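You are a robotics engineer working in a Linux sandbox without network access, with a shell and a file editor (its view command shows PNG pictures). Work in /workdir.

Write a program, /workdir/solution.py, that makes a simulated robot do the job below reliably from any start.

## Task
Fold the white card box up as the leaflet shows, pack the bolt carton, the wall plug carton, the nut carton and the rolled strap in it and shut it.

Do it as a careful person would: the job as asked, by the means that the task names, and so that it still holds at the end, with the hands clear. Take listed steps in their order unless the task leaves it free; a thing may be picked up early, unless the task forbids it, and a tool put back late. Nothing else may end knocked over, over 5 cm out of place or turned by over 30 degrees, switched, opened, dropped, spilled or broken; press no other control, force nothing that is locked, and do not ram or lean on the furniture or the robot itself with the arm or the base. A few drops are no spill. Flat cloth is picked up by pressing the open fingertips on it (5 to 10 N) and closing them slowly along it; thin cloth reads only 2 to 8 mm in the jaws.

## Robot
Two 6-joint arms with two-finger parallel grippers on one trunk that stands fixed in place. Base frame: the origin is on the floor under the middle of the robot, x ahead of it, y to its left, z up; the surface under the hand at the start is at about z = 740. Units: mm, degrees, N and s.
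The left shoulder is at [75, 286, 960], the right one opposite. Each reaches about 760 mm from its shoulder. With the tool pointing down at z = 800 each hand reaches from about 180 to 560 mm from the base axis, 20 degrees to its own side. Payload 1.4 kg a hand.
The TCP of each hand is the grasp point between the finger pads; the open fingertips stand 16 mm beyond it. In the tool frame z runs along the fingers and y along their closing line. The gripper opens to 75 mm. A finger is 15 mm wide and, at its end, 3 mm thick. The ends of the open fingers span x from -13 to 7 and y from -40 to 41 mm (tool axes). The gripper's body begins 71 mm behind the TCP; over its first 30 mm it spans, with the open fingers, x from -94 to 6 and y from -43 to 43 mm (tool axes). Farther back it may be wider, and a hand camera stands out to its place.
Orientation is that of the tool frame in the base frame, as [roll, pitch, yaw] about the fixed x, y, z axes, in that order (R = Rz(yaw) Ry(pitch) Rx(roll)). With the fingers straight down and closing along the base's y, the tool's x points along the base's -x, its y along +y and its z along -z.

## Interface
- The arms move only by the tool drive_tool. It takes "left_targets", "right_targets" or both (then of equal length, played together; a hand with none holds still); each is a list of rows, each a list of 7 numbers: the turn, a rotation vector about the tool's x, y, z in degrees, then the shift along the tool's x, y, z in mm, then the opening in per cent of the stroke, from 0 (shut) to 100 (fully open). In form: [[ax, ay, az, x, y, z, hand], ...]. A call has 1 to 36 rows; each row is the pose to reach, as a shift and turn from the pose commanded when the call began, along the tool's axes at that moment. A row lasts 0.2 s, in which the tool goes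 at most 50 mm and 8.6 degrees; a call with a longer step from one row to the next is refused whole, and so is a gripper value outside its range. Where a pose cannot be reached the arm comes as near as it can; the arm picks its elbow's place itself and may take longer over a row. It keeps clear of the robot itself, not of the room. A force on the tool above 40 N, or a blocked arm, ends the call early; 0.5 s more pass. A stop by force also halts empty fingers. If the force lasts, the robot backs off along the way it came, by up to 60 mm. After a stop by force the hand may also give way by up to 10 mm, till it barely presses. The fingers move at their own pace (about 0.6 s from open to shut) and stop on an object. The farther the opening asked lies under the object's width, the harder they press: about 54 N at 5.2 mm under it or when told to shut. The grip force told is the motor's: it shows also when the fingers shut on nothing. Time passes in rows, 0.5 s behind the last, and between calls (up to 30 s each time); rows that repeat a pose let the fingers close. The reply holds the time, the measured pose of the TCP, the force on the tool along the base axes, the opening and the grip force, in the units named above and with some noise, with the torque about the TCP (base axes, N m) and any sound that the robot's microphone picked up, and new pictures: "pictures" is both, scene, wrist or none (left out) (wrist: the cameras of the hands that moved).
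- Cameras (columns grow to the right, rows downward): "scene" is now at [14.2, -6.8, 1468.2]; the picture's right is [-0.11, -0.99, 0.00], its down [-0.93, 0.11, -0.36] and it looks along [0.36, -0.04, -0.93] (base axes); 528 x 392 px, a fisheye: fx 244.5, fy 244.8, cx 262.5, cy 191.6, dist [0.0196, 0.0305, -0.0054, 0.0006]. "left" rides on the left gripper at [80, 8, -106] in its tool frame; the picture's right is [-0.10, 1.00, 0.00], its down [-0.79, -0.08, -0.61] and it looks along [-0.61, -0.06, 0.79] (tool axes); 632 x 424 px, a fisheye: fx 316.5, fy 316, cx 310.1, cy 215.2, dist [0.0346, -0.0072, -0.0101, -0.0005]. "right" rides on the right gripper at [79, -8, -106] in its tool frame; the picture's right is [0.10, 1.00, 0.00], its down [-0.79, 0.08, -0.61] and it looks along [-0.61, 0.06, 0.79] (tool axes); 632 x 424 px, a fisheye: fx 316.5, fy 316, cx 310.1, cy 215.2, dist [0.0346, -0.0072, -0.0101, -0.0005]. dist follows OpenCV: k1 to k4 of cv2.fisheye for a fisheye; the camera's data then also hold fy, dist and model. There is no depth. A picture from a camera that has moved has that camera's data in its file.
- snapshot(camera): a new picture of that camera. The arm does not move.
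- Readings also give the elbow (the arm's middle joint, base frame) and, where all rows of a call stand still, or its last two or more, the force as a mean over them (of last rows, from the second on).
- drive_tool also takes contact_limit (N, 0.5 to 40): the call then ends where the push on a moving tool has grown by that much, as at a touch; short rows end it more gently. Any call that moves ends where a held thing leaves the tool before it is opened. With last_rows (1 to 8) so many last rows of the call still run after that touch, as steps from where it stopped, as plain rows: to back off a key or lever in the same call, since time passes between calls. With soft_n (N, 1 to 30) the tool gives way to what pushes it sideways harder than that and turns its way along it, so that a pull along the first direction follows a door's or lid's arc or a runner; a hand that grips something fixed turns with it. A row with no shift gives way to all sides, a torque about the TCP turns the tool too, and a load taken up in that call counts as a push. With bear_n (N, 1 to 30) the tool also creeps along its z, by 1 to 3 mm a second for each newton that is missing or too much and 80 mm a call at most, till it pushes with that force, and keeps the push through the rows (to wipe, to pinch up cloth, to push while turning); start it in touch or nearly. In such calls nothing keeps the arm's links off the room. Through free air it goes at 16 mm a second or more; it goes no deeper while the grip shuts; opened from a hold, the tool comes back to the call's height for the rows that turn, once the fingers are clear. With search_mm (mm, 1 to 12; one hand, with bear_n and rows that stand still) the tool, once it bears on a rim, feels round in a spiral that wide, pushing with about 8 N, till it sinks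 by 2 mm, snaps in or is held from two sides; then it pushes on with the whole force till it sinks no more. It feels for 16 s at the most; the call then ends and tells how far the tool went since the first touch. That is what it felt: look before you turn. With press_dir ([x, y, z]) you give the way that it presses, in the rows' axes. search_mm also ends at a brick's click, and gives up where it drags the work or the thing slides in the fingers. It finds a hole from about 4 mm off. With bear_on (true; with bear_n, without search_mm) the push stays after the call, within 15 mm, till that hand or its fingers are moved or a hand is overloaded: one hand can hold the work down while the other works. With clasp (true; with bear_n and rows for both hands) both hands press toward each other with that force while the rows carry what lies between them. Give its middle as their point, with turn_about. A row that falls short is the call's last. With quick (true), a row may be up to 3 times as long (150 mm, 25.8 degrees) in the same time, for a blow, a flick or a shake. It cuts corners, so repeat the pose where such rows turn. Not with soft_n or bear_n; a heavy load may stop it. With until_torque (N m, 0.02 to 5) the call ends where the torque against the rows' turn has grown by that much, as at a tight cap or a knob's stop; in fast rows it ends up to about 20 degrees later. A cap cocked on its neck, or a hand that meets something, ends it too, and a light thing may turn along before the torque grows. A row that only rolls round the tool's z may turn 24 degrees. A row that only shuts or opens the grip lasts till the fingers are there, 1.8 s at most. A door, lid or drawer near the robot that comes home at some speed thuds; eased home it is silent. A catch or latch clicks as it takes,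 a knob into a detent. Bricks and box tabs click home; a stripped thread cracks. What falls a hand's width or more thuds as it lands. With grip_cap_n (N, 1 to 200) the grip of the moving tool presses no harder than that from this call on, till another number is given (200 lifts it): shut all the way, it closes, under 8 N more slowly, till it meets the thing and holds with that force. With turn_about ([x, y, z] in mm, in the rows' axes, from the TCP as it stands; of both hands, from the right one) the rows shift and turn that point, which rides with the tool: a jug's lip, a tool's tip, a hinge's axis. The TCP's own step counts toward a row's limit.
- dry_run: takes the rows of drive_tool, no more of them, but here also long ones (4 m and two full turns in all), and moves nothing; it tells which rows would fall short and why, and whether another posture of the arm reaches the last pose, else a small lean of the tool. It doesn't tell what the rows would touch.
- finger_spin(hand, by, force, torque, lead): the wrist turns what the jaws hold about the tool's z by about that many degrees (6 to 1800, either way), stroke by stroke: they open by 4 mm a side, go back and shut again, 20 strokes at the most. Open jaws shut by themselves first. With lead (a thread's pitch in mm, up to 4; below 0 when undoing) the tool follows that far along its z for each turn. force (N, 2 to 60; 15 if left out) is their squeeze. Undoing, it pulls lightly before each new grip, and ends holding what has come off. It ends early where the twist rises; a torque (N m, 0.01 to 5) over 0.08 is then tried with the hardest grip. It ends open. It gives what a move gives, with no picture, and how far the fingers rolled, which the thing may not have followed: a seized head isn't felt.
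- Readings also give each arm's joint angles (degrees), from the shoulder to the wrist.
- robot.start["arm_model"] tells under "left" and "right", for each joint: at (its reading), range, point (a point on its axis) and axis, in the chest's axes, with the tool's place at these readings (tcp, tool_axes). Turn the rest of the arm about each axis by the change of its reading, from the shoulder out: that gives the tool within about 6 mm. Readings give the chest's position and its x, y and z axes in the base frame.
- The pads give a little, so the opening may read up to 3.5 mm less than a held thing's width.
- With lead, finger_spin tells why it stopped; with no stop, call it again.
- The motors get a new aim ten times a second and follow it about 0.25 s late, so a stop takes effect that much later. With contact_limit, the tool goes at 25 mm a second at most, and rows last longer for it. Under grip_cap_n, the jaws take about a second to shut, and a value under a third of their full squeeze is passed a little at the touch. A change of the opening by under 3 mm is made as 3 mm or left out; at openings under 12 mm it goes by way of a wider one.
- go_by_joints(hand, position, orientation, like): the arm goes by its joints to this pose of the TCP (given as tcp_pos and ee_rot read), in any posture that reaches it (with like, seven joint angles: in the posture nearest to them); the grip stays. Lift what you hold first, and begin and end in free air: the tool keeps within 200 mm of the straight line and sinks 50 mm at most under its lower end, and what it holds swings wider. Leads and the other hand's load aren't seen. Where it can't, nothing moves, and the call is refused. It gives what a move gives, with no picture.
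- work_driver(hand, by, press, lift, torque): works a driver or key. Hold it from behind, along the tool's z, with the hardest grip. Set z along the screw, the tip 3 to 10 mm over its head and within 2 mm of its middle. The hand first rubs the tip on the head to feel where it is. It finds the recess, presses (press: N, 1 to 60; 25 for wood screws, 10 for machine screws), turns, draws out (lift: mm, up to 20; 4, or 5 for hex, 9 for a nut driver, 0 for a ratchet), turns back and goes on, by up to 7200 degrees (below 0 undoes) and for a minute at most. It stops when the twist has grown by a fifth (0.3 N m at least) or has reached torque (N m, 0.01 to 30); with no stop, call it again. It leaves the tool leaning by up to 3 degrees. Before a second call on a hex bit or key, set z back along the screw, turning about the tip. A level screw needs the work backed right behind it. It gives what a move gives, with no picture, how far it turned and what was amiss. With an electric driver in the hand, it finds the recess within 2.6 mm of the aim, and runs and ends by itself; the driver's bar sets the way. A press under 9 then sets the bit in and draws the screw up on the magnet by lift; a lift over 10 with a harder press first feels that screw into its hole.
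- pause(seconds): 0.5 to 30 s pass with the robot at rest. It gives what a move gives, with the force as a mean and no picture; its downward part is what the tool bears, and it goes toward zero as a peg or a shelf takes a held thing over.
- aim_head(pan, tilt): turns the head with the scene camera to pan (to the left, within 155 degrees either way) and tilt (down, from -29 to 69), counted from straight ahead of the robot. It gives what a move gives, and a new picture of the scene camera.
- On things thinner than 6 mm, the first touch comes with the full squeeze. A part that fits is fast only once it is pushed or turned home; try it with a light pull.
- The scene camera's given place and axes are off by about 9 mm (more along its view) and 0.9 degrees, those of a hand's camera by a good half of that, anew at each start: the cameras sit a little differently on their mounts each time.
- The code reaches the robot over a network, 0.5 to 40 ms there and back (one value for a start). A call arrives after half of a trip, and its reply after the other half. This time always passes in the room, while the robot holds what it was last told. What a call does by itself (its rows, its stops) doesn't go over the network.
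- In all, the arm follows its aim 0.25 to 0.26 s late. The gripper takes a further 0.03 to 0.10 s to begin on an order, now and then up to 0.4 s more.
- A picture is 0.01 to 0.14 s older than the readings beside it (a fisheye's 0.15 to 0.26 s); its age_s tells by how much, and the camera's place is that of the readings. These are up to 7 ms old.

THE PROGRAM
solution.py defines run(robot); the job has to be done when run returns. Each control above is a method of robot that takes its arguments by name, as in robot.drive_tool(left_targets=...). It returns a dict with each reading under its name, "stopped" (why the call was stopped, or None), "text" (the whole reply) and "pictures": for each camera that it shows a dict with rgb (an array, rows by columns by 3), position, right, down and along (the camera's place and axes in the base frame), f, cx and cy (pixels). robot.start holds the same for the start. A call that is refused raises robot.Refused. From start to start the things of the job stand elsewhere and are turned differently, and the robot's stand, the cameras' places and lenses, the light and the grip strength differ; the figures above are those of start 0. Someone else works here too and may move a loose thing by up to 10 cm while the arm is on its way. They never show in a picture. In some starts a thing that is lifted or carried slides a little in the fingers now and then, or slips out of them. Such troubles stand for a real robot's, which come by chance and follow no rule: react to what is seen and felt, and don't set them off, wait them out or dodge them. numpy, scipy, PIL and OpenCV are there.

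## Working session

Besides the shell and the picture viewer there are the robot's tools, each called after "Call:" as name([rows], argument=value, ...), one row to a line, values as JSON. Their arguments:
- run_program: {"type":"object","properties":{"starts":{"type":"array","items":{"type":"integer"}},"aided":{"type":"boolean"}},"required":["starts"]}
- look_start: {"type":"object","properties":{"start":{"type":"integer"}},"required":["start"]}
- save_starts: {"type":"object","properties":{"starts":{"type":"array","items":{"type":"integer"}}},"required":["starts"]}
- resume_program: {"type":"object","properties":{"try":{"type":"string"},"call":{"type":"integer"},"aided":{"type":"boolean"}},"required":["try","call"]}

Start 0 reads:
clock: 0.0
left_tcp_pos: [266.8, 66.6, 986.7]
left_ee_rot: [-179.9, 0.6, 179.5]
left_wrist_force: [-0.4, 0.7, 0.2]
left_wrist_torque: [0.03, 0.01, -0.02]
left_opening: 75.0
left_grasp_force: 0.1
left_joint angles: [43.2, 15.1, 0.0, 85.8, 78.6, 90.3, 42.6]
left_elbow: [124.8, 239.0, 1215.0]
right_tcp_pos: [308.8, -247.4, 952.4]
right_ee_rot: [179.7, 0.4, -179.6]
right_wrist_force: [-0.4, -0.4, -0.3]
right_wrist_torque: [0.02, 0.01, -0.01]
right_opening: 75.0
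right_grasp_force: 0.1
right_joint angles: [10.1, 5.5, 0.0, 105.1, 69.0, 89.7, 9.7]
right_elbow: [105.0, -292.0, 1223.0]
chest position: [0.1, -0.0, 959.9]
chest axes: [[1.0, 0.0, 0.0], [0.0, 1.0, 0.0], [0.0, 0.0, 1.0]]
head pan, tilt: [-6.5, 68.8]
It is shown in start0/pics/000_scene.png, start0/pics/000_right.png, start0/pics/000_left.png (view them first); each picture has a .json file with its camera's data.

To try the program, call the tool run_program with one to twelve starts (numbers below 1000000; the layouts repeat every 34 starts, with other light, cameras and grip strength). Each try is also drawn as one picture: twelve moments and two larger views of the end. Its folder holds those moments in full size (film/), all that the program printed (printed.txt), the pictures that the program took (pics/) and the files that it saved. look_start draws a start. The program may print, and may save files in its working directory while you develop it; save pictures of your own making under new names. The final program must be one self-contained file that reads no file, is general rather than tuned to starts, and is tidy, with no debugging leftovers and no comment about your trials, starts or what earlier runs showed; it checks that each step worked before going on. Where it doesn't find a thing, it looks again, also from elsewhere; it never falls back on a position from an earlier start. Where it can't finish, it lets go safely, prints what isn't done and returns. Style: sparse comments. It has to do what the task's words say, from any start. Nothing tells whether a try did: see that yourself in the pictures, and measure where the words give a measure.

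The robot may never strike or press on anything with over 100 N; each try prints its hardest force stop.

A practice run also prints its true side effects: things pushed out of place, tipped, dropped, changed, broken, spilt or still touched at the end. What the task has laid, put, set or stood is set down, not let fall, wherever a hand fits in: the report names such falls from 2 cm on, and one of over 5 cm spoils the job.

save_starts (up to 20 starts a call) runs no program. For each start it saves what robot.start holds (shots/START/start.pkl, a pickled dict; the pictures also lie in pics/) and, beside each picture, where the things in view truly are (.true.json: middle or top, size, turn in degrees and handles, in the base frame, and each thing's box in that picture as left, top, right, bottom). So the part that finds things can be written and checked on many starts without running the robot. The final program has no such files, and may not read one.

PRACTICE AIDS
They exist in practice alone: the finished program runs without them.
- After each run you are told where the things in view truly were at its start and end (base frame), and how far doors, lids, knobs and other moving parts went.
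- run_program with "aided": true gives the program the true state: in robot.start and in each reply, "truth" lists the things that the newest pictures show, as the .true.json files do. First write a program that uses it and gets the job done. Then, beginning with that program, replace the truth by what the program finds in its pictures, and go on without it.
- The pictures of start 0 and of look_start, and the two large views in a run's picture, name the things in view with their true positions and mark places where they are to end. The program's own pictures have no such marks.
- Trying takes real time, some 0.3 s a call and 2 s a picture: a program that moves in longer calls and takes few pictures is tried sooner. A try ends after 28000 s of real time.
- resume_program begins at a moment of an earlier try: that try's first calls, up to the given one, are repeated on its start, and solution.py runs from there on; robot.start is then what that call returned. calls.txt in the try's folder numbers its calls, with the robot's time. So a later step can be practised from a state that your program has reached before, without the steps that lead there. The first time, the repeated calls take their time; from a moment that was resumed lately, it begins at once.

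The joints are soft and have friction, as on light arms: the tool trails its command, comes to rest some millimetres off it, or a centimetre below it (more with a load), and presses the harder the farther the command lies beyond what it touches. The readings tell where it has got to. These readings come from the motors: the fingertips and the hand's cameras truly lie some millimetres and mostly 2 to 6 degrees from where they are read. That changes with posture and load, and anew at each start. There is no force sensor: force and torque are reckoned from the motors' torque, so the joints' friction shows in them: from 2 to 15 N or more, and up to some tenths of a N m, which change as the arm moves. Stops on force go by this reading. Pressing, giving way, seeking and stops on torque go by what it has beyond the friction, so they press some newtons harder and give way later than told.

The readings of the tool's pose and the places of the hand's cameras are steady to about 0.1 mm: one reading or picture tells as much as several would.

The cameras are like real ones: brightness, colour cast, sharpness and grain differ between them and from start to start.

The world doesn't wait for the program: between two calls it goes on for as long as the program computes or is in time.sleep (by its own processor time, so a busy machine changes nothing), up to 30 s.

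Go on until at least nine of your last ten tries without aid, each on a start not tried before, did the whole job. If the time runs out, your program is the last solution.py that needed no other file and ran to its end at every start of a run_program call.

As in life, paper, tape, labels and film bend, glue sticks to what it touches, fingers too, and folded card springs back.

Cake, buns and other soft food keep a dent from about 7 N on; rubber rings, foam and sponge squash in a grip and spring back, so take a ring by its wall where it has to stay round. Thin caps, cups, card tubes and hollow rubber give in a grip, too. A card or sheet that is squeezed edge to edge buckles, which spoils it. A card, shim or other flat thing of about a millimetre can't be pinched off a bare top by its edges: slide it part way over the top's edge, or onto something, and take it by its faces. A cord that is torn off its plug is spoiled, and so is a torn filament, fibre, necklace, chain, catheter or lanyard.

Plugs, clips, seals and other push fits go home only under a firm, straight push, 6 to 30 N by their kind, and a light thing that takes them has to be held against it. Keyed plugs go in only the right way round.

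```bash
cd /workdir; ls -laR . | head -50; cat start0/pics/*.json; nproc; python3 -V
```

```text
.:
total 16
drwxr-xr-x  4 agent agent 4096 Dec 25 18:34 .
drwxr-xr-x 22 root  root  4096 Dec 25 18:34 ..
drwxr-xr-x  2 agent agent 4096 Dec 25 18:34 pics
drwxr-xr-x  3 agent agent 4096 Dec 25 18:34 start0

./pics:
total 8
drwxr-xr-x 2 agent agent 4096 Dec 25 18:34 .
drwxr-xr-x 4 agent agent 4096 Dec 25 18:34 ..

./start0:
total 12
drwxr-xr-x 3 agent agent 4096 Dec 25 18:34 .
drwxr-xr-x 4 agent agent 4096 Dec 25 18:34 ..
drwxr-xr-x 2 agent agent 4096 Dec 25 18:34 pics

./start0/pics:
total 1048
drwxr-xr-x 2 agent agent   4096 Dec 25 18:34 .
drwxr-xr-x 3 agent agent   4096 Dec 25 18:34 ..
-rw-r--r-- 1 agent agent    274 Jan  1  1970 000_left.json
-rw-r--r-- 1 agent agent 375957 Jan  1  1970 000_left.png
-rw-r--r-- 1 agent agent    273 Jan  1  1970 000_right.json
-rw-r--r-- 1 agent agent 328842 Jan  1  1970 000_right.png
-rw-r--r-- 1 agent agent    268 Jan  1  1970 000_scene.json
-rw-r--r-- 1 agent agent 341155 Jan  1  1970 000_scene.png
{"position": [186.7, 74.8, 1092.0], "right": [0.1057, 0.9944, -0.0005], "down": [0.7795, -0.0825, 0.6209], "along": [0.6174, -0.066, -0.7839], "f": 316.5, "cx": 310.1, "cy": 215.2, "fy": 316.0, "dist": [0.0346, -0.0072, -0.0101, -0.0005], "model": "fisheye", "age_s": 0.196}{"position": [228.1, -255.6, 1057.8], "right": [-0.1054, 0.9944, 0.0055], "down": [0.782, 0.0795, 0.6182], "along": [0.6143, 0.0694, -0.786], "f": 316.5, "cx": 310.1, "cy": 215.2, "fy": 316.0, "dist": [0.0346, -0.0072, -0.0101, -0.0005], "model": "fisheye", "age_s": 0.215}{"position": [14.2, -6.8, 1468.2], "right": [-0.1128, -0.9936, 0.0], "down": [-0.9261, 0.1051, -0.3624], "along": [0.36, -0.0409, -0.932], "f": 244.5, "cx": 262.5, "cy": 191.6, "fy": 244.8, "dist": [0.0196,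 0.0305, -0.0054, 0.0006], "model": "fisheye", "age_s": 0.215}2
Python 3.13.15
```

View /workdir/start0/pics/000_scene.png

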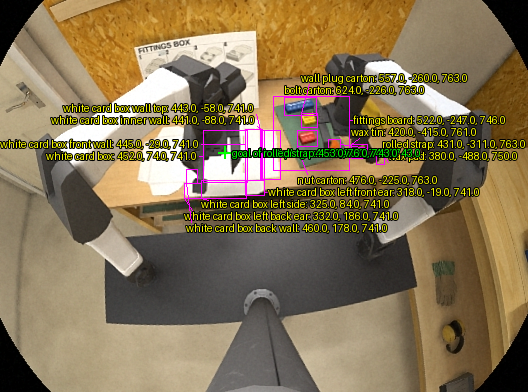

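View /workdir/start0/pics/000_right.png

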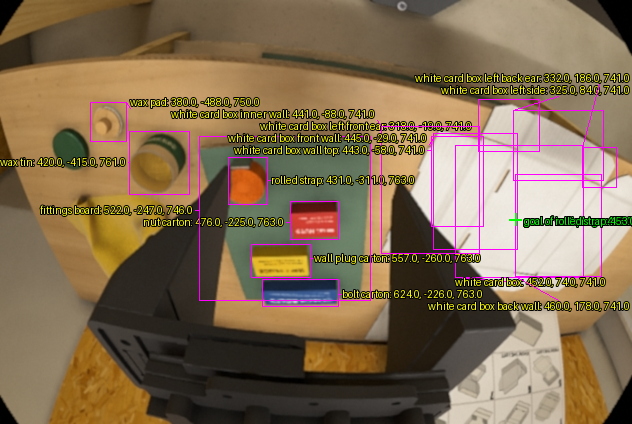

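View /workdir/start0/pics/000_left.png

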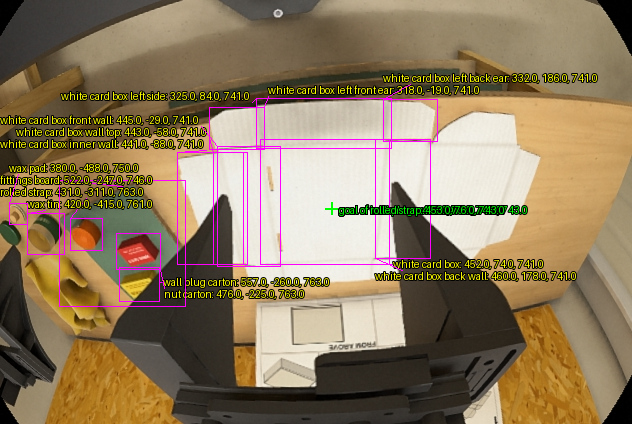

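Call:
save_starts(starts=[0,1,2,3,4,5,6,7,8,9,10,11,12,13,14,15,16,17,18,19])

```text
shots/0: start.pkl, pics/000_scene.true.json, pics/000_right.true.json, pics/000_left.true.json
shots/1: start.pkl, pics/000_scene.true.json, pics/000_right.true.json, pics/000_left.true.json
shots/2: start.pkl, pics/000_scene.true.json, pics/000_right.true.json, pics/000_left.true.json
shots/3: start.pkl, pics/000_scene.true.json, pics/000_right.true.json, pics/000_left.true.json
shots/4: start.pkl, pics/000_scene.true.json, pics/000_right.true.json, pics/000_left.true.json
shots/5: start.pkl, pics/000_scene.true.json, pics/000_right.true.json, pics/000_left.true.json
shots/6: start.pkl, pics/000_scene.true.json, pics/000_right.true.json, pics/000_left.true.json
shots/7: start.pkl, pics/000_scene.true.json, pics/000_right.true.json, pics/000_left.true.json
shots/8: start.pkl, pics/000_scene.true.json, pics/000_right.true.json, pics/000_left.true.json
shots/9: start.pkl, pics/000_scene.true.json, pics/000_right.true.json, pics/000_left.true.json
shots/10: start.pkl, pics/000_scene.true.json, pics/000_right.true.json, pics/000_left.true.json
shots/11: start.pkl, pics/000_scene.true.json, pics/000_right.true.json, pics/000_left.true.json
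shots/12: start.pkl, pics/000_scene.true.json, pics/000_right.true.json, pics/000_left.true.json
shots/13: start.pkl, pics/000_scene.true.json, pics/000_right.true.json, pics/000_left.true.json
shots/14: start.pkl, pics/000_scene.true.json, pics/000_right.true.json, pics/000_left.true.json
shots/15: start.pkl, pics/000_scene.true.json, pics/000_right.true.json, pics/000_left.true.json
shots/16: start.pkl, pics/000_scene.true.json, pics/000_right.true.json, pics/000_left.true.json
shots/17: start.pkl, pics/000_scene.true.json, pics/000_right.true.json, pics/000_left.true.json
shots/18: start.pkl, pics/000_scene.true.json, pics/000_right.true.json, pics/000_left.true.json
shots/19: start.pkl, pics/000_scene.true.json, pics/000_right.true.json, pics/000_left.true.json
```

Call:
save_starts(starts=[20,21,22,23,24,25,26,27,28,29,30,31,32,33])

```text
shots/20: start.pkl, pics/000_scene.true.json, pics/000_right.true.json, pics/000_left.true.json
shots/21: start.pkl, pics/000_scene.true.json, pics/000_right.true.json, pics/000_left.true.json
shots/22: start.pkl, pics/000_scene.true.json, pics/000_right.true.json, pics/000_left.true.json
shots/23: start.pkl, pics/000_scene.true.json, pics/000_right.true.json, pics/000_left.true.json
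shots/24: start.pkl, pics/000_scene.true.json, pics/000_right.true.json, pics/000_left.true.json
shots/25: start.pkl, pics/000_scene.true.json, pics/000_right.true.json, pics/000_left.true.json
shots/26: start.pkl, pics/000_scene.true.json, pics/000_right.true.json, pics/000_left.true.json
shots/27: start.pkl, pics/000_scene.true.json, pics/000_right.true.json, pics/000_left.true.json
shots/28: start.pkl, pics/000_scene.true.json, pics/000_right.true.json, pics/000_left.true.json
shots/29: start.pkl, pics/000_scene.true.json, pics/000_right.true.json, pics/000_left.true.json
shots/30: start.pkl, pics/000_scene.true.json, pics/000_right.true.json, pics/000_left.true.json
shots/31: start.pkl, pics/000_scene.true.json, pics/000_right.true.json, pics/000_left.true.json
shots/32: start.pkl, pics/000_scene.true.json, pics/000_right.true.json, pics/000_left.true.json
shots/33: start.pkl, pics/000_scene.true.json, pics/000_right.true.json, pics/000_left.true.json
```

Call:
look_start(start=1)

```text
clock: 0.0
left_tcp_pos: [371.3, 228.8, 952.7]
left_ee_rot: [179.8, 0.5, 179.5]
left_wrist_force: [0.3, 0.4, 0.3]
left_wrist_torque: [-0.01, 0.03, -0.01]
left_opening: 75.0
left_grasp_force: 0.0
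left_joint angles: [11.6, 19.7, 0.0, 87.5, 72.3, 90.3, 11.0]
left_elbow: [167.1, 278.0, 1208.9]
right_tcp_pos: [320.5, -98.9, 952.7]
right_ee_rot: [179.9, 0.5, -179.4]
right_wrist_force: [-0.6, -0.2, -0.5]
right_wrist_torque: [-0.02, 0.0, -0.01]
right_opening: 75.0
right_grasp_force: 0.0
right_joint angles: [33.5, 20.2, 0.0, 86.8, 72.5, 90.2, 33.0]
right_elbow: [153.0, -237.9, 1208.1]
chest position: [-0.1, -0.1, 959.9]
chest axes: [[1.0, 0.0004, 0.0], [-0.0004, 1.0, 0.0], [0.0, 0.0, 1.0]]
head pan, tilt: [28.8, 44.4]
pictures: runs/003_start1/pics/000_scene.png, runs/003_start1/pics/000_right.png, runs/003_start1/pics/000_left.png
```

```bash
cd /workdir; cat shots/0/pics/000_scene.true.json; echo; python3 -c "
import pickle
d=pickle.load(open('shots/0/start.pkl','rb'))
for k,v in d.items():
    if k=='pictures':
        for c,p in v.items(): print(c,{a:(b if a!='rgb' else b.shape) for a,b in p.items()})
    else: print(k,':',v)
"
```

```text
{"time_s": 0.0, "things": [{"name": "white card box", "centre": [452.0, 74.0, 741.0], "size": [203.0, 153.0, 3.0], "yaw": -4.0, "tilt": 0, "foot_top_z": [740.0, 743.0], "box": [203, 130, 247, 182]}, {"name": "bolt carton", "centre": [624.0, -226.0, 763.0], "size": [112.0, 36.0, 22.0], "yaw": -79.0, "tilt": 0, "foot_top_z": [752.0, 774.0], "box": [284, 97, 316, 115]}, {"name": "white card box inside", "top": [453.0, 76.0, 743.0], "size": [176.0, 116.0], "yaw": -4.0}, {"name": "wall plug carton", "centre": [557.0, -260.0, 763.0], "size": [75.0, 40.0, 22.0], "yaw": -79.0, "tilt": 0, "foot_top_z": [752.0, 774.0], "box": [301, 113, 317, 127]}, {"name": "nut carton", "centre": [476.0, -225.0, 763.0], "size": [55.0, 40.0, 22.0], "yaw": -79.0, "tilt": 0, "foot_top_z": [752.0, 774.0], "box": [297, 130, 317, 146]}, {"name": "rolled strap",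 "centre": [431.0, -311.0, 763.0], "size": [47.0, 49.0, 22.0], "yaw": -79.0, "tilt": 0, "foot_top_z": [752.0, 774.0], "box": [328, 139, 340, 155]}, {"name": "white card box left side", "centre": [325.0, 84.0, 741.0], "moves": "turns", "axis": [0.07, 1.0, 0.0], "pivot": [351.0, 82.0, 741.0], "now": 0.0, "shut_open": [90.0, 0.0], "box": [201, 180, 246, 198]}, {"name": "white card box left front ear", "centre": [318.0, -19.0, 741.0], "handles": [[326.0, -42.0, 741.0]], "moves": "turns", "axis": [-1.0, 0.07, 0.0], "pivot": [319.0, 11.0, 741.0], "now": -0.0, "shut_open": [90.0, 0.0], "box": [245, 180, 264, 195]}, {"name": "white card box left back ear", "centre": [332.0, 186.0, 741.0], "handles": [[344.0, 208.0, 741.0]], "moves": "turns", "axis": [1.0, -0.07, 0.0], "pivot": [329.0, 157.0, 741.0], "now": 0.0, "shut_open": [90.0, 0.0], "box": [184, 183, 201, 198]}, {"name": "wax tin", "centre": [420.0, -415.0, 761.0], "size": [56.0, 56.0, 42.0], "yaw": -90.0, "tilt": 0, "foot_top_z": [740.0, 782.0], "box": [351, 144, 367, 158]}, {"name": "white card box inner wall", "centre": [441.0, -88.0, 741.0], "handles": [[440.0, -106.0, 741.0]], "moves": "turns", "axis": [-1.0, 0.07, 0.0], "pivot": [443.0, -62.0, 741.0], "now": -0.0, "shut_open": [90.0, 0.0], "box": [261, 130, 280, 179]}, {"name": "fittings board", "centre": [522.0, -247.0, 746.0], "size": [190.0, 280.0, 12.0], "yaw": -79.0, "tilt": 0, "foot_top_z": [740.0, 752.0], "box": [273, 96, 349, 170]}, {"name": "white card box wall top", "centre": [443.0, -58.0, 741.0], "moves": "turns", "axis": [-1.0, 0.07, 0.0], "pivot": [443.0, -55.0, 741.0], "now": -0.0, "shut_open": [90.0, 0.0], "box": [260, 130, 264, 179]}, {"name": "white card box front wall", "centre": [445.0, -29.0, 741.0], "moves": "turns", "axis": [-1.0, 0.07, 0.0], "pivot":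 [447.0, -2.0, 741.0], "now": -0.0, "shut_open": [90.0, 0.0], "box": [245, 129, 262, 180]}, {"name": "wax pad", "centre": [380.0, -488.0, 750.0], "size": [42.0, 42.0, 20.0], "yaw": -90.0, "tilt": 0, "foot_top_z": [740.0, 760.0], "box": [376, 153, 384, 164]}, {"name": "white card box back wall", "centre": [460.0, 178.0, 741.0], "moves": "turns", "axis": [1.0, -0.07, 0.0], "pivot": [458.0, 151.0, 741.0], "now": -0.0, "shut_open": [90.0, 0.0], "box": [186, 169, 197, 183]}]}
stopped : None
text : clock: 0.0
left_tcp_pos: [266.8, 66.6, 986.7]
left_ee_rot: [-179.9, 0.6, 179.5]
left_wrist_force: [-0.4, 0.7, 0.2]
left_wrist_torque: [0.03, 0.01, -0.02]
left_opening: 75.0
left_grasp_force: 0.1
left_joint angles: [43.2, 15.1, 0.0, 85.8, 78.6, 90.3, 42.6]
left_elbow: [124.8, 239.0, 1215.0]
right_tcp_pos: [308.8, -247.4, 952.4]
right_ee_rot: [179.7, 0.4, -179.6]
right_wrist_force: [-0.4, -0.4, -0.3]
right_wrist_torque: [0.02, 0.01, -0.01]
right_opening: 75.0
right_grasp_force: 0.1
right_joint angles: [10.1, 5.5, 0.0, 105.1, 69.0, 89.7, 9.7]
right_elbow: [105.0, -292.0, 1223.0]
chest position: [0.1, -0.0, 959.9]
chest axes: [[1.0, 0.0, 0.0], [0.0, 1.0, 0.0], [0.0, 0.0, 1.0]]
head pan, tilt: [-6.5, 68.8]
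clock : 0.0
left_tcp_pos : [266.8, 66.6, 986.7]
left_ee_rot : [-179.9, 0.6, 179.5]
left_wrist_force : [-0.4, 0.7, 0.2]
left_wrist_torque : [0.03, 0.01, -0.02]
left_opening : 75.0
left_grasp_force : 0.1
left_joint angles : [43.2, 15.1, 0.0, 85.8, 78.6, 90.3, 42.6]
left_elbow : [124.8, 239.0, 1215.0]
right_tcp_pos : [308.8, -247.4, 952.4]
right_ee_rot : [179.7, 0.4, -179.6]
right_wrist_force : [-0.4, -0.4, -0.3]
right_wrist_torque : [0.02, 0.01, -0.01]
right_opening : 75.0
right_grasp_force : 0.1
right_joint angles : [10.1, 5.5, 0.0, 105.1, 69.0, 89.7, 9.7]
right_elbow : [105.0, -292.0, 1223.0]
chest position : [0.1, -0.0, 959.9]
chest axes : [[1.0, 0.0, 0.0], [0.0, 1.0, 0.0], [0.0, 0.0, 1.0]]
head pan, tilt : [-6.5, 68.8]
scene {'position': array([  14.2,   -6.8, 1468.2]), 'right': array([-0.1128, -0.9936,  0.    ]), 'down': array([-0.9261,  0.1051, -0.3624]), 'along': array([ 0.36  , -0.0409, -0.932 ]), 'f': 244.5, 'cx': 262.5, 'cy': 191.6, 'fy': 244.8, 'dist': array([ 0.0196,  0.0305, -0.0054,  0.0006]), 'model': 'fisheye', 'age_s': 0.215, 'rgb': (392, 528, 3)}
right {'position': array([ 228.1, -255.6, 1057.8]), 'right': array([-0.1054,  0.9944,  0.0055]), 'down': array([0.782 , 0.0795, 0.6182]), 'along': array([ 0.6143,  0.0694, -0.786 ]), 'f': 316.5, 'cx': 310.1, 'cy': 215.2, 'fy': 316.0, 'dist': array([ 0.0346, -0.0072, -0.0101, -0.0005]), 'model': 'fisheye', 'age_s': 0.215, 'rgb': (424, 632, 3)}
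left {'position': array([ 186.7,   74.8, 1092. ]), 'right': array([ 1.057e-01,  9.944e-01, -5.000e-04]), 'down': array([ 0.7795, -0.0825,  0.6209]), 'along': array([ 0.6174, -0.066 , -0.7839]), 'f': 316.5, 'cx': 310.1, 'cy': 215.2, 'fy': 316.0, 'dist': array([ 0.0346, -0.0072, -0.0101, -0.0005]), 'model': 'fisheye', 'age_s': 0.196, 'rgb': (424, 632, 3)}
arm_model : {'left': {'at': [43.15, 15.12, 0.0, 85.79, 78.57, 90.33, 42.63], 'range': [[-148.0, 173.0], [-88.0, 118.0], [0.0, 0.0], [2.0, 175.0], [-88.0, 88.0], [2.0, 178.0], [-118.0, 118.0]], 'point': [[60.0, 300.0, -40.9], [74.6, 286.3, 0.0], [74.6, 286.3, 0.0], [124.8, 239.2, 254.9], [308.6, 66.9, 267.4], [337.9, 39.5, 193.8], [309.5, 66.4, 158.1]], 'axis': [[0.0, 0.0, -1.0], [0.6839, 0.7296, 0.0], [0.0, 0.0, 0.0], [0.6839, 0.7296, 0.0], [0.6839, 0.7296, 0.0], [0.7295, -0.6839, 0.009], [-0.0105, 0.002, 0.9999]], 'slides': [False, False, False, False, False, False, False], 'tcp': [266.9, 66.5, 26.7], 'tool_axes': [[-0.9999, 0.009, -0.0105], [0.009, 1.0, -0.0019], [0.0105, -0.002, -0.9999]]}, 'right': {'at': [10.1, 5.49, 0.0, 105.06, 69.02, 89.73, 9.7], 'range': [[-148.0, 173.0], [-88.0, 118.0], [0.0, 0.0], [2.0, 175.0], [-88.0, 88.0], [2.0, 178.0], [-118.0, 118.0]], 'point': [[60.0, -300.0, -40.9], [79.7, -296.5, 0.0], [79.7, -296.5, 0.0], [104.6, -292.0, 262.8], [351.2, -248.1, 233.0], [390.6, -241.1, 159.3], [351.9, -247.8, 123.7]], 'axis': [[0.0, 0.0, 1.0], [-0.1753, 0.9845, 0.0], [0.0, 0.0, 0.0], [-0.1753, 0.9845, 0.0], [-0.1753, 0.9845, 0.0], [-0.9845, -0.1753, -0.0075], [0.0066, 0.0059, -1.0]], 'slides': [False, False, False, False, False, False, False], 'tcp': [308.8, -247.4, -7.6], 'tool_axes': [[-1.0, -0.007, -0.0066], [-0.007, 1.0, 0.0059], [0.0066, 0.0059, -1.0]]}}
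```

View /workdir/runs/003_start1/pics/000_scene.png

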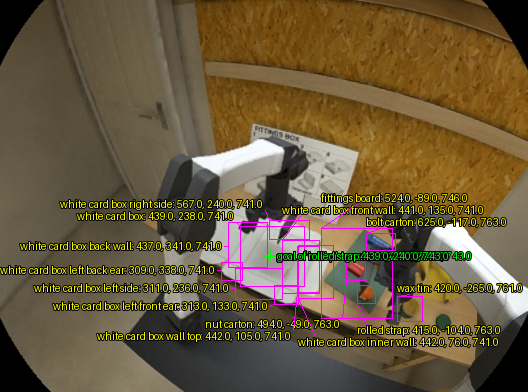

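```bash
cd /workdir; cat > tab.py <<'E'
import json,glob,pickle
for s in range(34):
    T={}
    for f in glob.glob(f'shots/{s}/pics/*.true.json'):
        for t in json.load(open(f))['things']: T[t['name']]=t
    d=pickle.load(open(f'shots/{s}/start.pkl','rb'))
    b=T.get('white card box')
    print(s,'box',b['centre'],b['size'],b['yaw'],'|',*[f"{n[:4]} {T[n]['centre']} {T[n]['size']} {T[n]['yaw']}" if n in T else n+' ?' for n in ['bolt carton','wall plug carton','nut carton','rolled strap','fittings board']])
    if s==0: names=set()
    names|=set(T)
print(names)
E
python3 tab.py
```

```text
0 box [452.0, 74.0, 741.0] [203.0, 153.0, 3.0] -4.0 | bolt [624.0, -226.0, 763.0] [112.0, 36.0, 22.0] -79.0 wall [557.0, -260.0, 763.0] [75.0, 40.0, 22.0] -79.0 nut  [476.0, -225.0, 763.0] [55.0, 40.0, 22.0] -79.0 roll [431.0, -311.0, 763.0] [47.0, 49.0, 22.0] -79.0 fitt [522.0, -247.0, 746.0] [190.0, 280.0, 12.0] -79.0
1 box [439.0, 238.0, 741.0] [203.0, 153.0, 3.0] 1.0 | bolt [625.0, -117.0, 763.0] [112.0, 36.0, 22.0] -106.0 wall [550.0, -117.0, 763.0] [75.0, 40.0, 22.0] -106.0 nut  [494.0, -49.0, 763.0] [55.0, 40.0, 22.0] -106.0 roll [415.0, -104.0, 763.0] [47.0, 49.0, 22.0] -106.0 fitt [524.0, -89.0, 746.0] [190.0, 280.0, 12.0] -106.0
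2 box [378.0, 232.0, 741.0] [203.0, 153.0, 3.0] 1.0 | bolt [556.0, -107.0, 763.0] [112.0, 36.0, 22.0] -96.0 wall [481.0, -118.0, 763.0] [75.0, 40.0, 22.0] -96.0 nut  [415.0, -61.0, 763.0] [55.0, 40.0, 22.0] -96.0 roll [346.0, -128.0, 763.0] [47.0, 49.0, 22.0] -96.0 fittings board ?
3 box [450.0, 240.0, 741.0] [203.0, 153.0, 3.0] 4.0 | bolt [452.0, -116.0, 763.0] [112.0, 36.0, 22.0] 107.0 wall [516.0, -76.0, 763.0] [75.0, 40.0, 22.0] 107.0 nut  [599.0, -103.0, 763.0] [55.0, 40.0, 22.0] 107.0 roll [636.0, -14.0, 763.0] [47.0, 49.0, 22.0] 107.0 fitt [552.0, -86.0, 746.0] [190.0, 280.0, 12.0] 107.0
4 box [415.0, 117.0, 741.0] [203.0, 153.0, 3.0] 2.0 | bolt [552.0, -265.0, 763.0] [112.0, 36.0, 22.0] -107.0 wall [476.0, -264.0, 763.0] [75.0, 40.0, 22.0] -107.0 nut  [422.0, -195.0, 763.0] [55.0, 40.0, 22.0] -107.0 roll [342.0, -250.0, 763.0] [47.0, 49.0, 22.0] -107.0 fitt [451.0, -235.0, 746.0] [190.0, 280.0, 12.0] -107.0
5 box [474.0, 98.0, 741.0] [203.0, 153.0, 3.0] 15.0 | bolt [614.0, -214.0, 763.0] [112.0, 36.0, 22.0] -92.0 wall [540.0, -232.0, 763.0] [75.0, 40.0, 22.0] -92.0 nut  [470.0, -179.0, 763.0] [55.0, 40.0, 22.0] -92.0 roll [406.0, -252.0, 763.0] [47.0, 49.0, 22.0] -92.0 fittings board ?
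6 box [445.0, 88.0, 741.0] [203.0, 153.0, 3.0] -9.0 | bolt [628.0, -236.0, 763.0] [112.0, 36.0, 22.0] -100.0 wall [553.0, -243.0, 763.0] [75.0, 40.0, 22.0] -100.0 nut  [490.0, -182.0, 763.0] [55.0, 40.0, 22.0] -100.0 roll [417.0, -246.0, 763.0] [47.0, 49.0, 22.0] -100.0 fitt [525.0, -218.0, 746.0] [190.0, 280.0, 12.0] -100.0
7 box [402.0, 169.0, 741.0] [203.0, 153.0, 3.0] -14.0 | bolt [536.0, -152.0, 763.0] [112.0, 36.0, 22.0] -93.0 wall [462.0, -168.0, 763.0] [75.0, 40.0, 22.0] -93.0 nut  [393.0, -114.0, 763.0] [55.0, 40.0, 22.0] -93.0 roll [328.0, -185.0, 763.0] [47.0, 49.0, 22.0] -93.0 fitt [431.0, -146.0, 746.0] [190.0, 280.0, 12.0] -93.0
8 box [430.0, 139.0, 741.0] [203.0, 153.0, 3.0] 2.0 | bolt [522.0, -155.0, 763.0] [112.0, 36.0, 22.0] 106.0 wall [586.0, -115.0, 763.0] [75.0, 40.0, 22.0] 106.0 nut  [669.0, -143.0, 763.0] [55.0, 40.0, 22.0] 106.0 roll [707.0, -54.0, 763.0] [47.0, 49.0, 22.0] 106.0 fittings board ?
9 box [438.0, 267.0, 741.0] [203.0, 153.0, 3.0] 6.0 | bolt [363.0, -94.0, 763.0] [112.0, 36.0, 22.0] 102.0 wall [430.0, -59.0, 763.0] [75.0, 40.0, 22.0] 102.0 nut  [511.0, -93.0, 763.0] [55.0, 40.0, 22.0] 102.0 roll [555.0, -7.0, 763.0] [47.0, 49.0, 22.0] 102.0 fittings board ?
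10 box [343.0, 126.0, 741.0] [203.0, 153.0, 3.0] 8.0 | bolt [501.0, -151.0, 763.0] [112.0, 36.0, 22.0] -82.0 wall [431.0, -182.0, 763.0] [75.0, 40.0, 22.0] -82.0 nut  [353.0, -143.0, 763.0] [55.0, 40.0, 22.0] -82.0 roll [303.0, -226.0, 763.0] [47.0, 49.0, 22.0] -82.0 fitt [397.0, -167.0, 746.0] [190.0, 280.0, 12.0] -82.0
11 box [474.0, 171.0, 741.0] [203.0, 153.0, 3.0] 0.0 | bolt [597.0, -144.0, 763.0] [112.0, 36.0, 22.0] -74.0 wall [533.0, -184.0, 763.0] [75.0, 40.0, 22.0] -74.0 nut  [450.0, -156.0, 763.0] [55.0, 40.0, 22.0] -74.0 roll [412.0, -245.0, 763.0] [47.0, 49.0, 22.0] -74.0 fitt [497.0, -173.0, 746.0] [190.0, 280.0, 12.0] -74.0
12 box [428.0, 228.0, 741.0] [203.0, 153.0, 3.0] 10.0 | bolt [678.0, -83.0, 763.0] [112.0, 36.0, 22.0] -80.0 wall [609.0, -115.0, 763.0] [75.0, 40.0, 22.0] -80.0 nut  [530.0, -79.0, 763.0] [55.0, 40.0, 22.0] -80.0 roll [483.0, -163.0, 763.0] [47.0, 49.0, 22.0] -80.0 fittings board ?
13 box [405.0, 223.0, 741.0] [203.0, 153.0, 3.0] 1.0 | bolt [688.0, -135.0, 763.0] [112.0, 36.0, 22.0] -83.0 wall [618.0, -164.0, 763.0] [75.0, 40.0, 22.0] -83.0 nut  [540.0, -123.0, 763.0] [55.0, 40.0, 22.0] -83.0 roll [489.0, -205.0, 763.0] [47.0, 49.0, 22.0] -83.0 fittings board ?
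14 box [433.0, 188.0, 741.0] [203.0, 153.0, 3.0] -3.0 | bolt [385.0, -138.0, 763.0] [112.0, 36.0, 22.0] 90.0 wall [457.0, -118.0, 763.0] [75.0, 40.0, 22.0] 90.0 nut  [530.0, -168.0, 763.0] [55.0, 40.0, 22.0] 90.0 roll [590.0, -92.0, 763.0] [47.0, 49.0, 22.0] 90.0 fitt [490.0, -138.0, 746.0] [190.0, 280.0, 12.0] 90.0
15 box [404.0, 123.0, 741.0] [203.0, 153.0, 3.0] -14.0 | bolt [548.0, -298.0, 763.0] [112.0, 36.0, 22.0] 172.0 wall [538.0, -222.0, 763.0] [75.0, 40.0, 22.0] 172.0 nut  [597.0, -158.0, 763.0] [55.0, 40.0, 22.0] 172.0 roll [531.0, -87.0, 763.0] [47.0, 49.0, 22.0] 172.0 fittings board ?
16 box [516.0, -6.0, 741.0] [203.0, 153.0, 3.0] 20.0 | bolt [696.0, -264.0, 763.0] [112.0, 36.0, 22.0] -77.0 wall [630.0, -300.0, 763.0] [75.0, 40.0, 22.0] -77.0 nut  [548.0, -268.0, 763.0] [55.0, 40.0, 22.0] -77.0 roll [506.0, -354.0, 763.0] [47.0, 49.0, 22.0] -77.0 fitt [594.0, -288.0, 746.0] [190.0, 280.0, 12.0] -77.0
17 box [378.0, 173.0, 741.0] [203.0, 153.0, 3.0] 0.0 | bolt [559.0, -213.0, 763.0] [112.0, 36.0, 22.0] -97.0 wall [484.0, -224.0, 763.0] [75.0, 40.0, 22.0] -97.0 nut  [418.0, -166.0, 763.0] [55.0, 40.0, 22.0] -97.0 roll [349.0, -234.0, 763.0] [47.0, 49.0, 22.0] -97.0 fitt [454.0, -201.0, 746.0] [190.0, 280.0, 12.0] -97.0
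18 box [462.0, 156.0, 741.0] [203.0, 153.0, 3.0] 19.0 | bolt [630.0, -174.0, 763.0] [112.0, 36.0, 22.0] -86.0 wall [559.0, -199.0, 763.0] [75.0, 40.0, 22.0] -86.0 nut  [484.0, -155.0, 763.0] [55.0, 40.0, 22.0] -86.0 roll [428.0, -234.0, 763.0] [47.0, 49.0, 22.0] -86.0 fittings board ?
19 box [483.0, 52.0, 741.0] [203.0, 153.0, 3.0] -6.0 | bolt [651.0, -266.0, 763.0] [112.0, 36.0, 22.0] -99.0 wall [575.0, -275.0, 763.0] [75.0, 40.0, 22.0] -99.0 nut  [512.0, -215.0, 763.0] [55.0, 40.0, 22.0] -99.0 roll [440.0, -280.0, 763.0] [47.0, 49.0, 22.0] -99.0 fittings board ?
20 box [447.0, 211.0, 741.0] [203.0, 153.0, 3.0] -4.0 | bolt [502.0, -140.0, 763.0] [112.0, 36.0, 22.0] 87.0 wall [576.0, -124.0, 763.0] [75.0, 40.0, 22.0] 87.0 nut  [645.0, -179.0, 763.0] [55.0, 40.0, 22.0] 87.0 roll [710.0, -108.0, 763.0] [47.0, 49.0, 22.0] 87.0 fittings board ?
21 box [335.0, 207.0, 741.0] [203.0, 153.0, 3.0] -1.0 | bolt [433.0, -134.0, 763.0] [112.0, 36.0, 22.0] 95.0 wall [504.0, -108.0, 763.0] [75.0, 40.0, 22.0] 95.0 nut  [580.0, -152.0, 763.0] [55.0, 40.0, 22.0] 95.0 roll [635.0, -72.0, 763.0] [47.0, 49.0, 22.0] 95.0 fittings board ?
22 box [442.0, 207.0, 741.0] [203.0, 153.0, 3.0] -7.0 | bolt [435.0, -95.0, 763.0] [112.0, 36.0, 22.0] 71.0 wall [511.0, -101.0, 763.0] [75.0, 40.0, 22.0] 71.0 nut  [562.0, -172.0, 763.0] [55.0, 40.0, 22.0] 71.0 roll [644.0, -121.0, 763.0] [47.0, 49.0, 22.0] 71.0 fittings board ?
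23 box [379.0, 165.0, 741.0] [203.0, 153.0, 3.0] -2.0 | bolt [469.0, -197.0, 763.0] [112.0, 36.0, 22.0] 101.0 wall [536.0, -163.0, 763.0] [75.0, 40.0, 22.0] 101.0 nut  [617.0, -198.0, 763.0] [55.0, 40.0, 22.0] 101.0 roll [662.0, -112.0, 763.0] [47.0, 49.0, 22.0] 101.0 fittings board ?
24 box [392.0, 106.0, 741.0] [203.0, 153.0, 3.0] 4.0 | bolt [538.0, -228.0, 763.0] [112.0, 36.0, 22.0] -98.0 wall [463.0, -238.0, 763.0] [75.0, 40.0, 22.0] -98.0 nut  [398.0, -179.0, 763.0] [55.0, 40.0, 22.0] -98.0 roll [327.0, -245.0, 763.0] [47.0, 49.0, 22.0] -98.0 fittings board ?
25 box [475.0, 208.0, 741.0] [203.0, 153.0, 3.0] 3.0 | bolt [412.0, -141.0, 763.0] [112.0, 36.0, 22.0] 97.0 wall [482.0, -113.0, 763.0] [75.0, 40.0, 22.0] 97.0 nut  [560.0, -153.0, 763.0] [55.0, 40.0, 22.0] 97.0 roll [611.0, -71.0, 763.0] [47.0, 49.0, 22.0] 97.0 fittings board ?
26 box [474.0, 213.0, 741.0] [203.0, 153.0, 3.0] 7.0 | bolt [617.0, -54.0, 763.0] [112.0, 36.0, 22.0] -76.0 wall [551.0, -90.0, 763.0] [75.0, 40.0, 22.0] -76.0 nut  [470.0, -59.0, 763.0] [55.0, 40.0, 22.0] -76.0 roll [428.0, -147.0, 763.0] [47.0, 49.0, 22.0] -76.0 fitt [516.0, -79.0, 746.0] [190.0, 280.0, 12.0] -76.0
27 box [509.0, 89.0, 741.0] [203.0, 153.0, 3.0] 15.0 | bolt [707.0, -224.0, 763.0] [112.0, 36.0, 22.0] -81.0 wall [638.0, -255.0, 763.0] [75.0, 40.0, 22.0] -81.0 nut  [559.0, -216.0, 763.0] [55.0, 40.0, 22.0] -81.0 roll [510.0, -300.0, 763.0] [47.0, 49.0, 22.0] -81.0 fittings board ?
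28 box [488.0, 113.0, 741.0] [203.0, 153.0, 3.0] 12.0 | bolt [652.0, -263.0, 763.0] [112.0, 36.0, 22.0] -101.0 wall [577.0, -269.0, 763.0] [75.0, 40.0, 22.0] -101.0 nut  [516.0, -206.0, 763.0] [55.0, 40.0, 22.0] -101.0 roll [441.0, -268.0, 763.0] [47.0, 49.0, 22.0] -101.0 fittings board ?
29 box [470.0, 57.0, 741.0] [203.0, 153.0, 3.0] 13.0 | bolt [614.0, -279.0, 763.0] [112.0, 36.0, 22.0] -89.0 wall [542.0, -300.0, 763.0] [75.0, 40.0, 22.0] -89.0 nut  [469.0, -252.0, 763.0] [55.0, 40.0, 22.0] -89.0 roll [409.0, -328.0, 763.0] [47.0, 49.0, 22.0] -89.0 fitt [509.0, -281.0, 746.0] [190.0, 280.0, 12.0] -89.0
30 box [336.0, 129.0, 741.0] [203.0, 153.0, 3.0] 0.0 | bolt [488.0, -203.0, 763.0] [112.0, 36.0, 22.0] -98.0 wall [413.0, -212.0, 763.0] [75.0, 40.0, 22.0] -98.0 nut  [349.0, -152.0, 763.0] [55.0, 40.0, 22.0] -98.0 roll [277.0, -218.0, 763.0] [47.0, 49.0, 22.0] -98.0 fitt [384.0, -187.0, 746.0] [190.0, 280.0, 12.0] -98.0
31 box [496.0, 131.0, 741.0] [203.0, 153.0, 3.0] -3.0 | bolt [371.0, -146.0, 763.0] [112.0, 36.0, 22.0] 76.0 wall [447.0, -144.0, 763.0] [75.0, 40.0, 22.0] 76.0 nut  [505.0, -210.0, 763.0] [55.0, 40.0, 22.0] 76.0 roll [582.0, -152.0, 763.0] [47.0, 49.0, 22.0] 76.0 fitt [473.0, -172.0, 746.0] [190.0, 280.0, 12.0] 76.0
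32 box [397.0, 108.0, 741.0] [203.0, 153.0, 3.0] 3.0 | bolt [400.0, -248.0, 763.0] [112.0, 36.0, 22.0] 90.0 wall [473.0, -228.0, 763.0] [75.0, 40.0, 22.0] 90.0 nut  [545.0, -278.0, 763.0] [55.0, 40.0, 22.0] 90.0 roll [606.0, -203.0, 763.0] [47.0, 49.0, 22.0] 90.0 fitt [505.0, -248.0, 746.0] [190.0, 280.0, 12.0] 90.0
33 box [450.0, 274.0, 741.0] [203.0, 153.0, 3.0] -16.0 | bolt [615.0, -112.0, 763.0] [112.0, 36.0, 22.0] -99.0 wall [539.0, -121.0, 763.0] [75.0, 40.0, 22.0] -99.0 nut  [476.0, -60.0, 763.0] [55.0, 40.0, 22.0] -99.0 roll [404.0, -124.0, 763.0] [47.0, 49.0, 22.0] -99.0 fittings board ?
{'wax tin lid', 'wax tin', 'white card box right side', 'fittings board', 'white card box inner wall', 'rolled strap', 'bolt carton', 'white card box inside', 'white card box back wall', 'wax pad', 'white card box wall top', 'white card box right front ear', 'wall plug carton', 'white card box lid', 'white card box left back ear', 'white card box', 'white card box left side', 'white card box front wall', 'white card box left lid wing', 'white card box left front ear', 'nut carton'}
```

```bash
cd /workdir; cat > mont.py <<'E'
import pickle,sys,numpy as np,cv2
ims=[]
for s in range(12):
    d=pickle.load(open(f'shots/{s}/start.pkl','rb'))
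    ims.append(d['pictures']['scene']['rgb'])
M=np.vstack([np.hstack(ims[i*3:i*3+3]) for i in range(4)])
cv2.imwrite('pics/m.png',M[:,:,::-1])
E
python3 mont.py
```

```text
(no output)
```

View /workdir/pics/m.png

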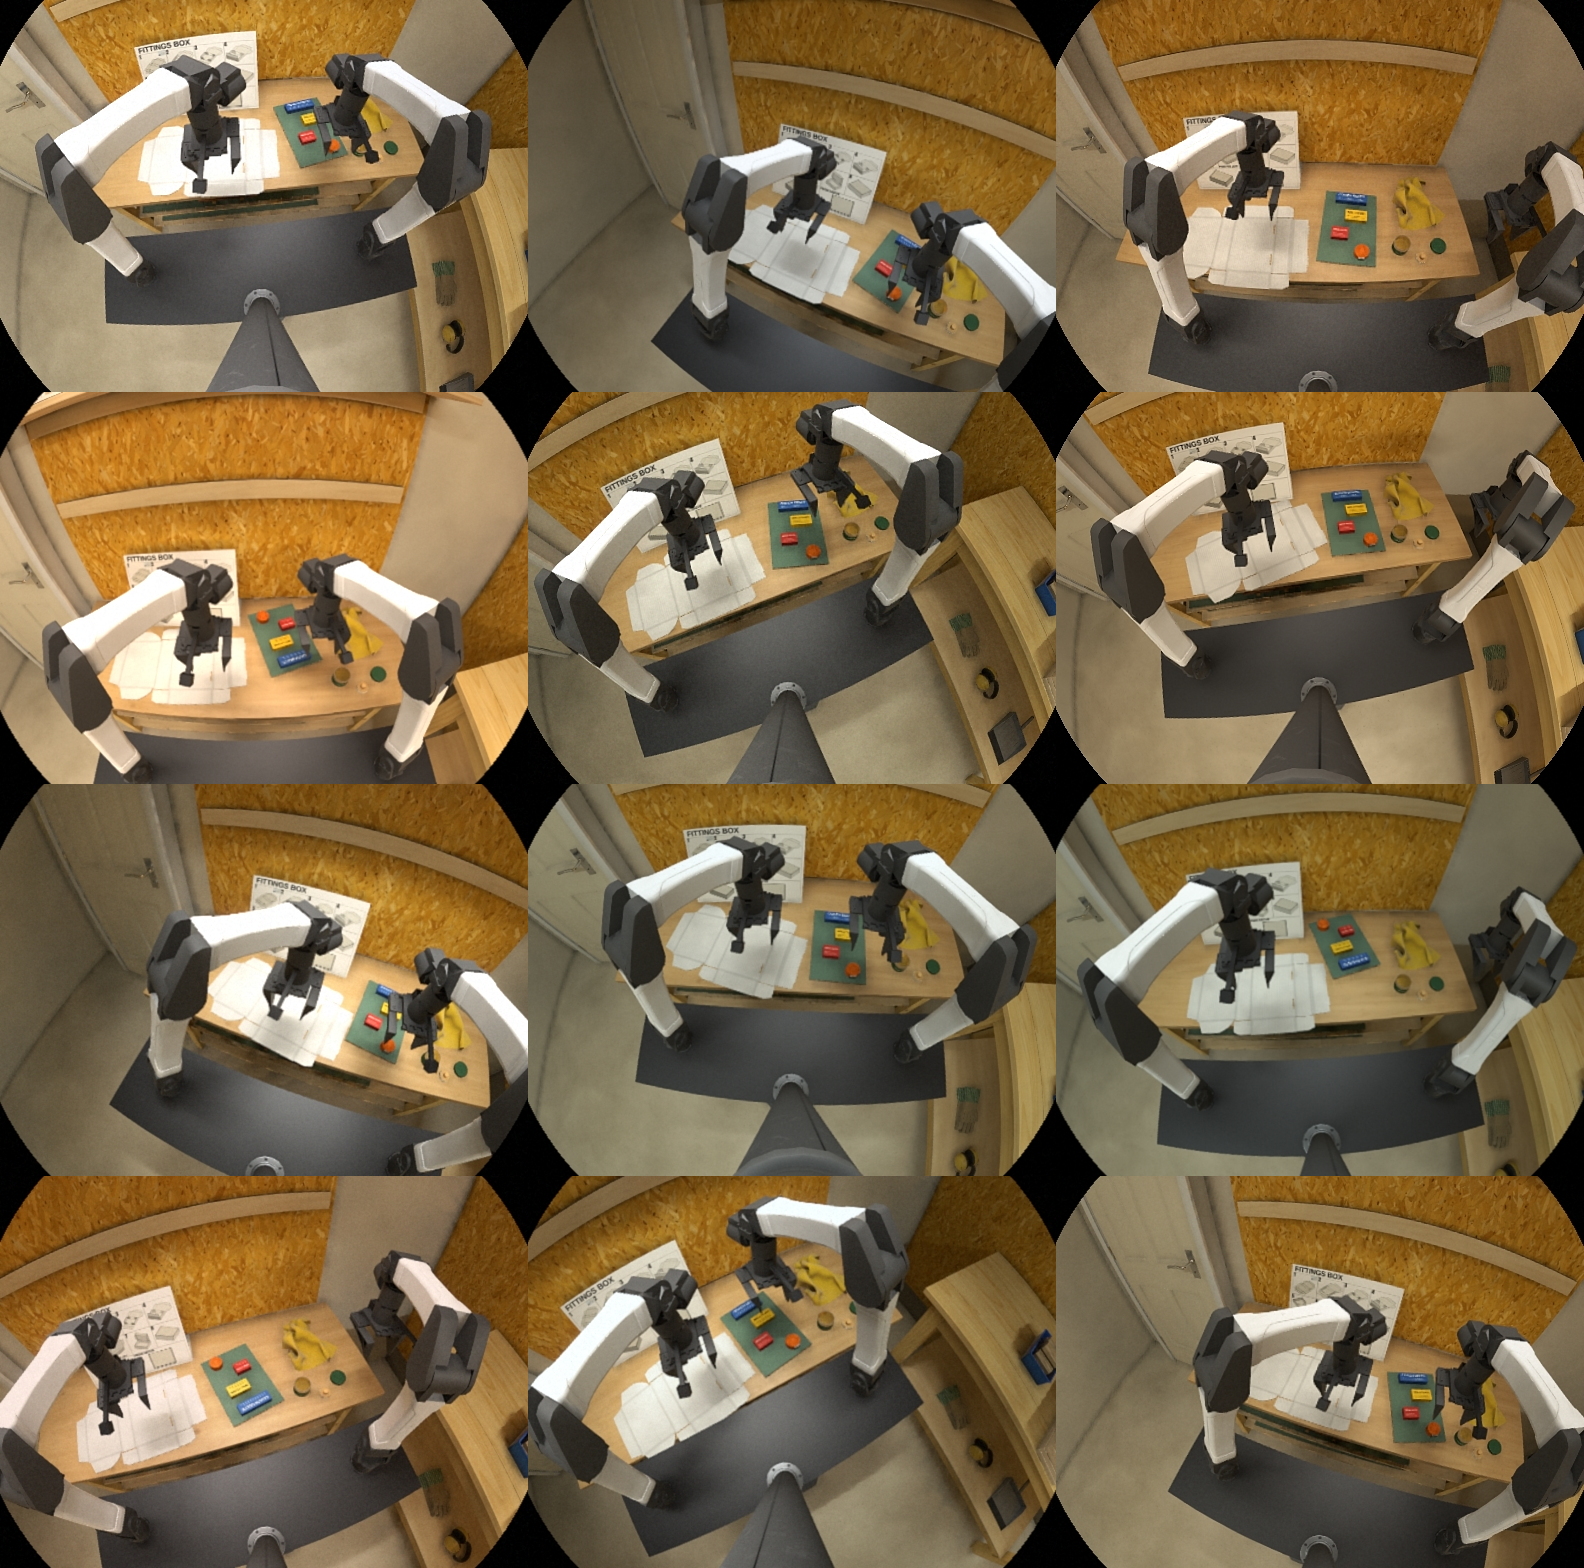

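```bash
cd /workdir; cat > solution.py <<'E'
import numpy as np
from scipy.spatial.transform import Rotation as Rot
def Rm(rpy): return Rot.from_euler('xyz',rpy,degrees=True).as_matrix()
DOWN=np.diag([-1.,1,-1])
def run(robot):
    s=robot.start
    cmd={h:(np.array(s[h+'_tcp_pos']),Rm(s[h+'_ee_rot'])) for h in('left','right')}
    def go(h,p,R,op=100,**k):
        p0,R0=cmd[h]
        d=R0.T@(np.array(p)-p0); w=Rot.from_matrix(R0.T@R).as_rotvec(degrees=True)
        n=int(max(np.linalg.norm(d)/35,np.linalg.norm(w)/7))+1
        rows=[list(w*(i+1)/n)+list(d*(i+1)/n)+[op] for i in range(n)]
        r=robot.drive_tool(**{h+'_targets':rows},**k)
        cmd[h]=(np.array(p,float),R)
        print(h,p,r['text'])
        return r
    ry=lambda a:Rot.from_euler('y',a,degrees=True).as_matrix()
    go('left',[450,90,960],ry(-20)@DOWN,pictures='wrist')
    go('left',[560,90,960],ry(-25)@DOWN,pictures='wrist')
    go('left',[560,150,1020],ry(-25)@DOWN,pictures='wrist')
    go('left',[560,30,1020],ry(-25)@DOWN,pictures='wrist')
    go('left',[560,90,900],ry(-25)@DOWN,pictures='wrist')
    go('left',[350,74,900],ry(25)@DOWN,pictures='wrist')
    go('left',[300,480,1000],DOWN,pictures='wrist')
    robot.aim_head(pan=10,tilt=45)
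E
```

```text
(no output)
```

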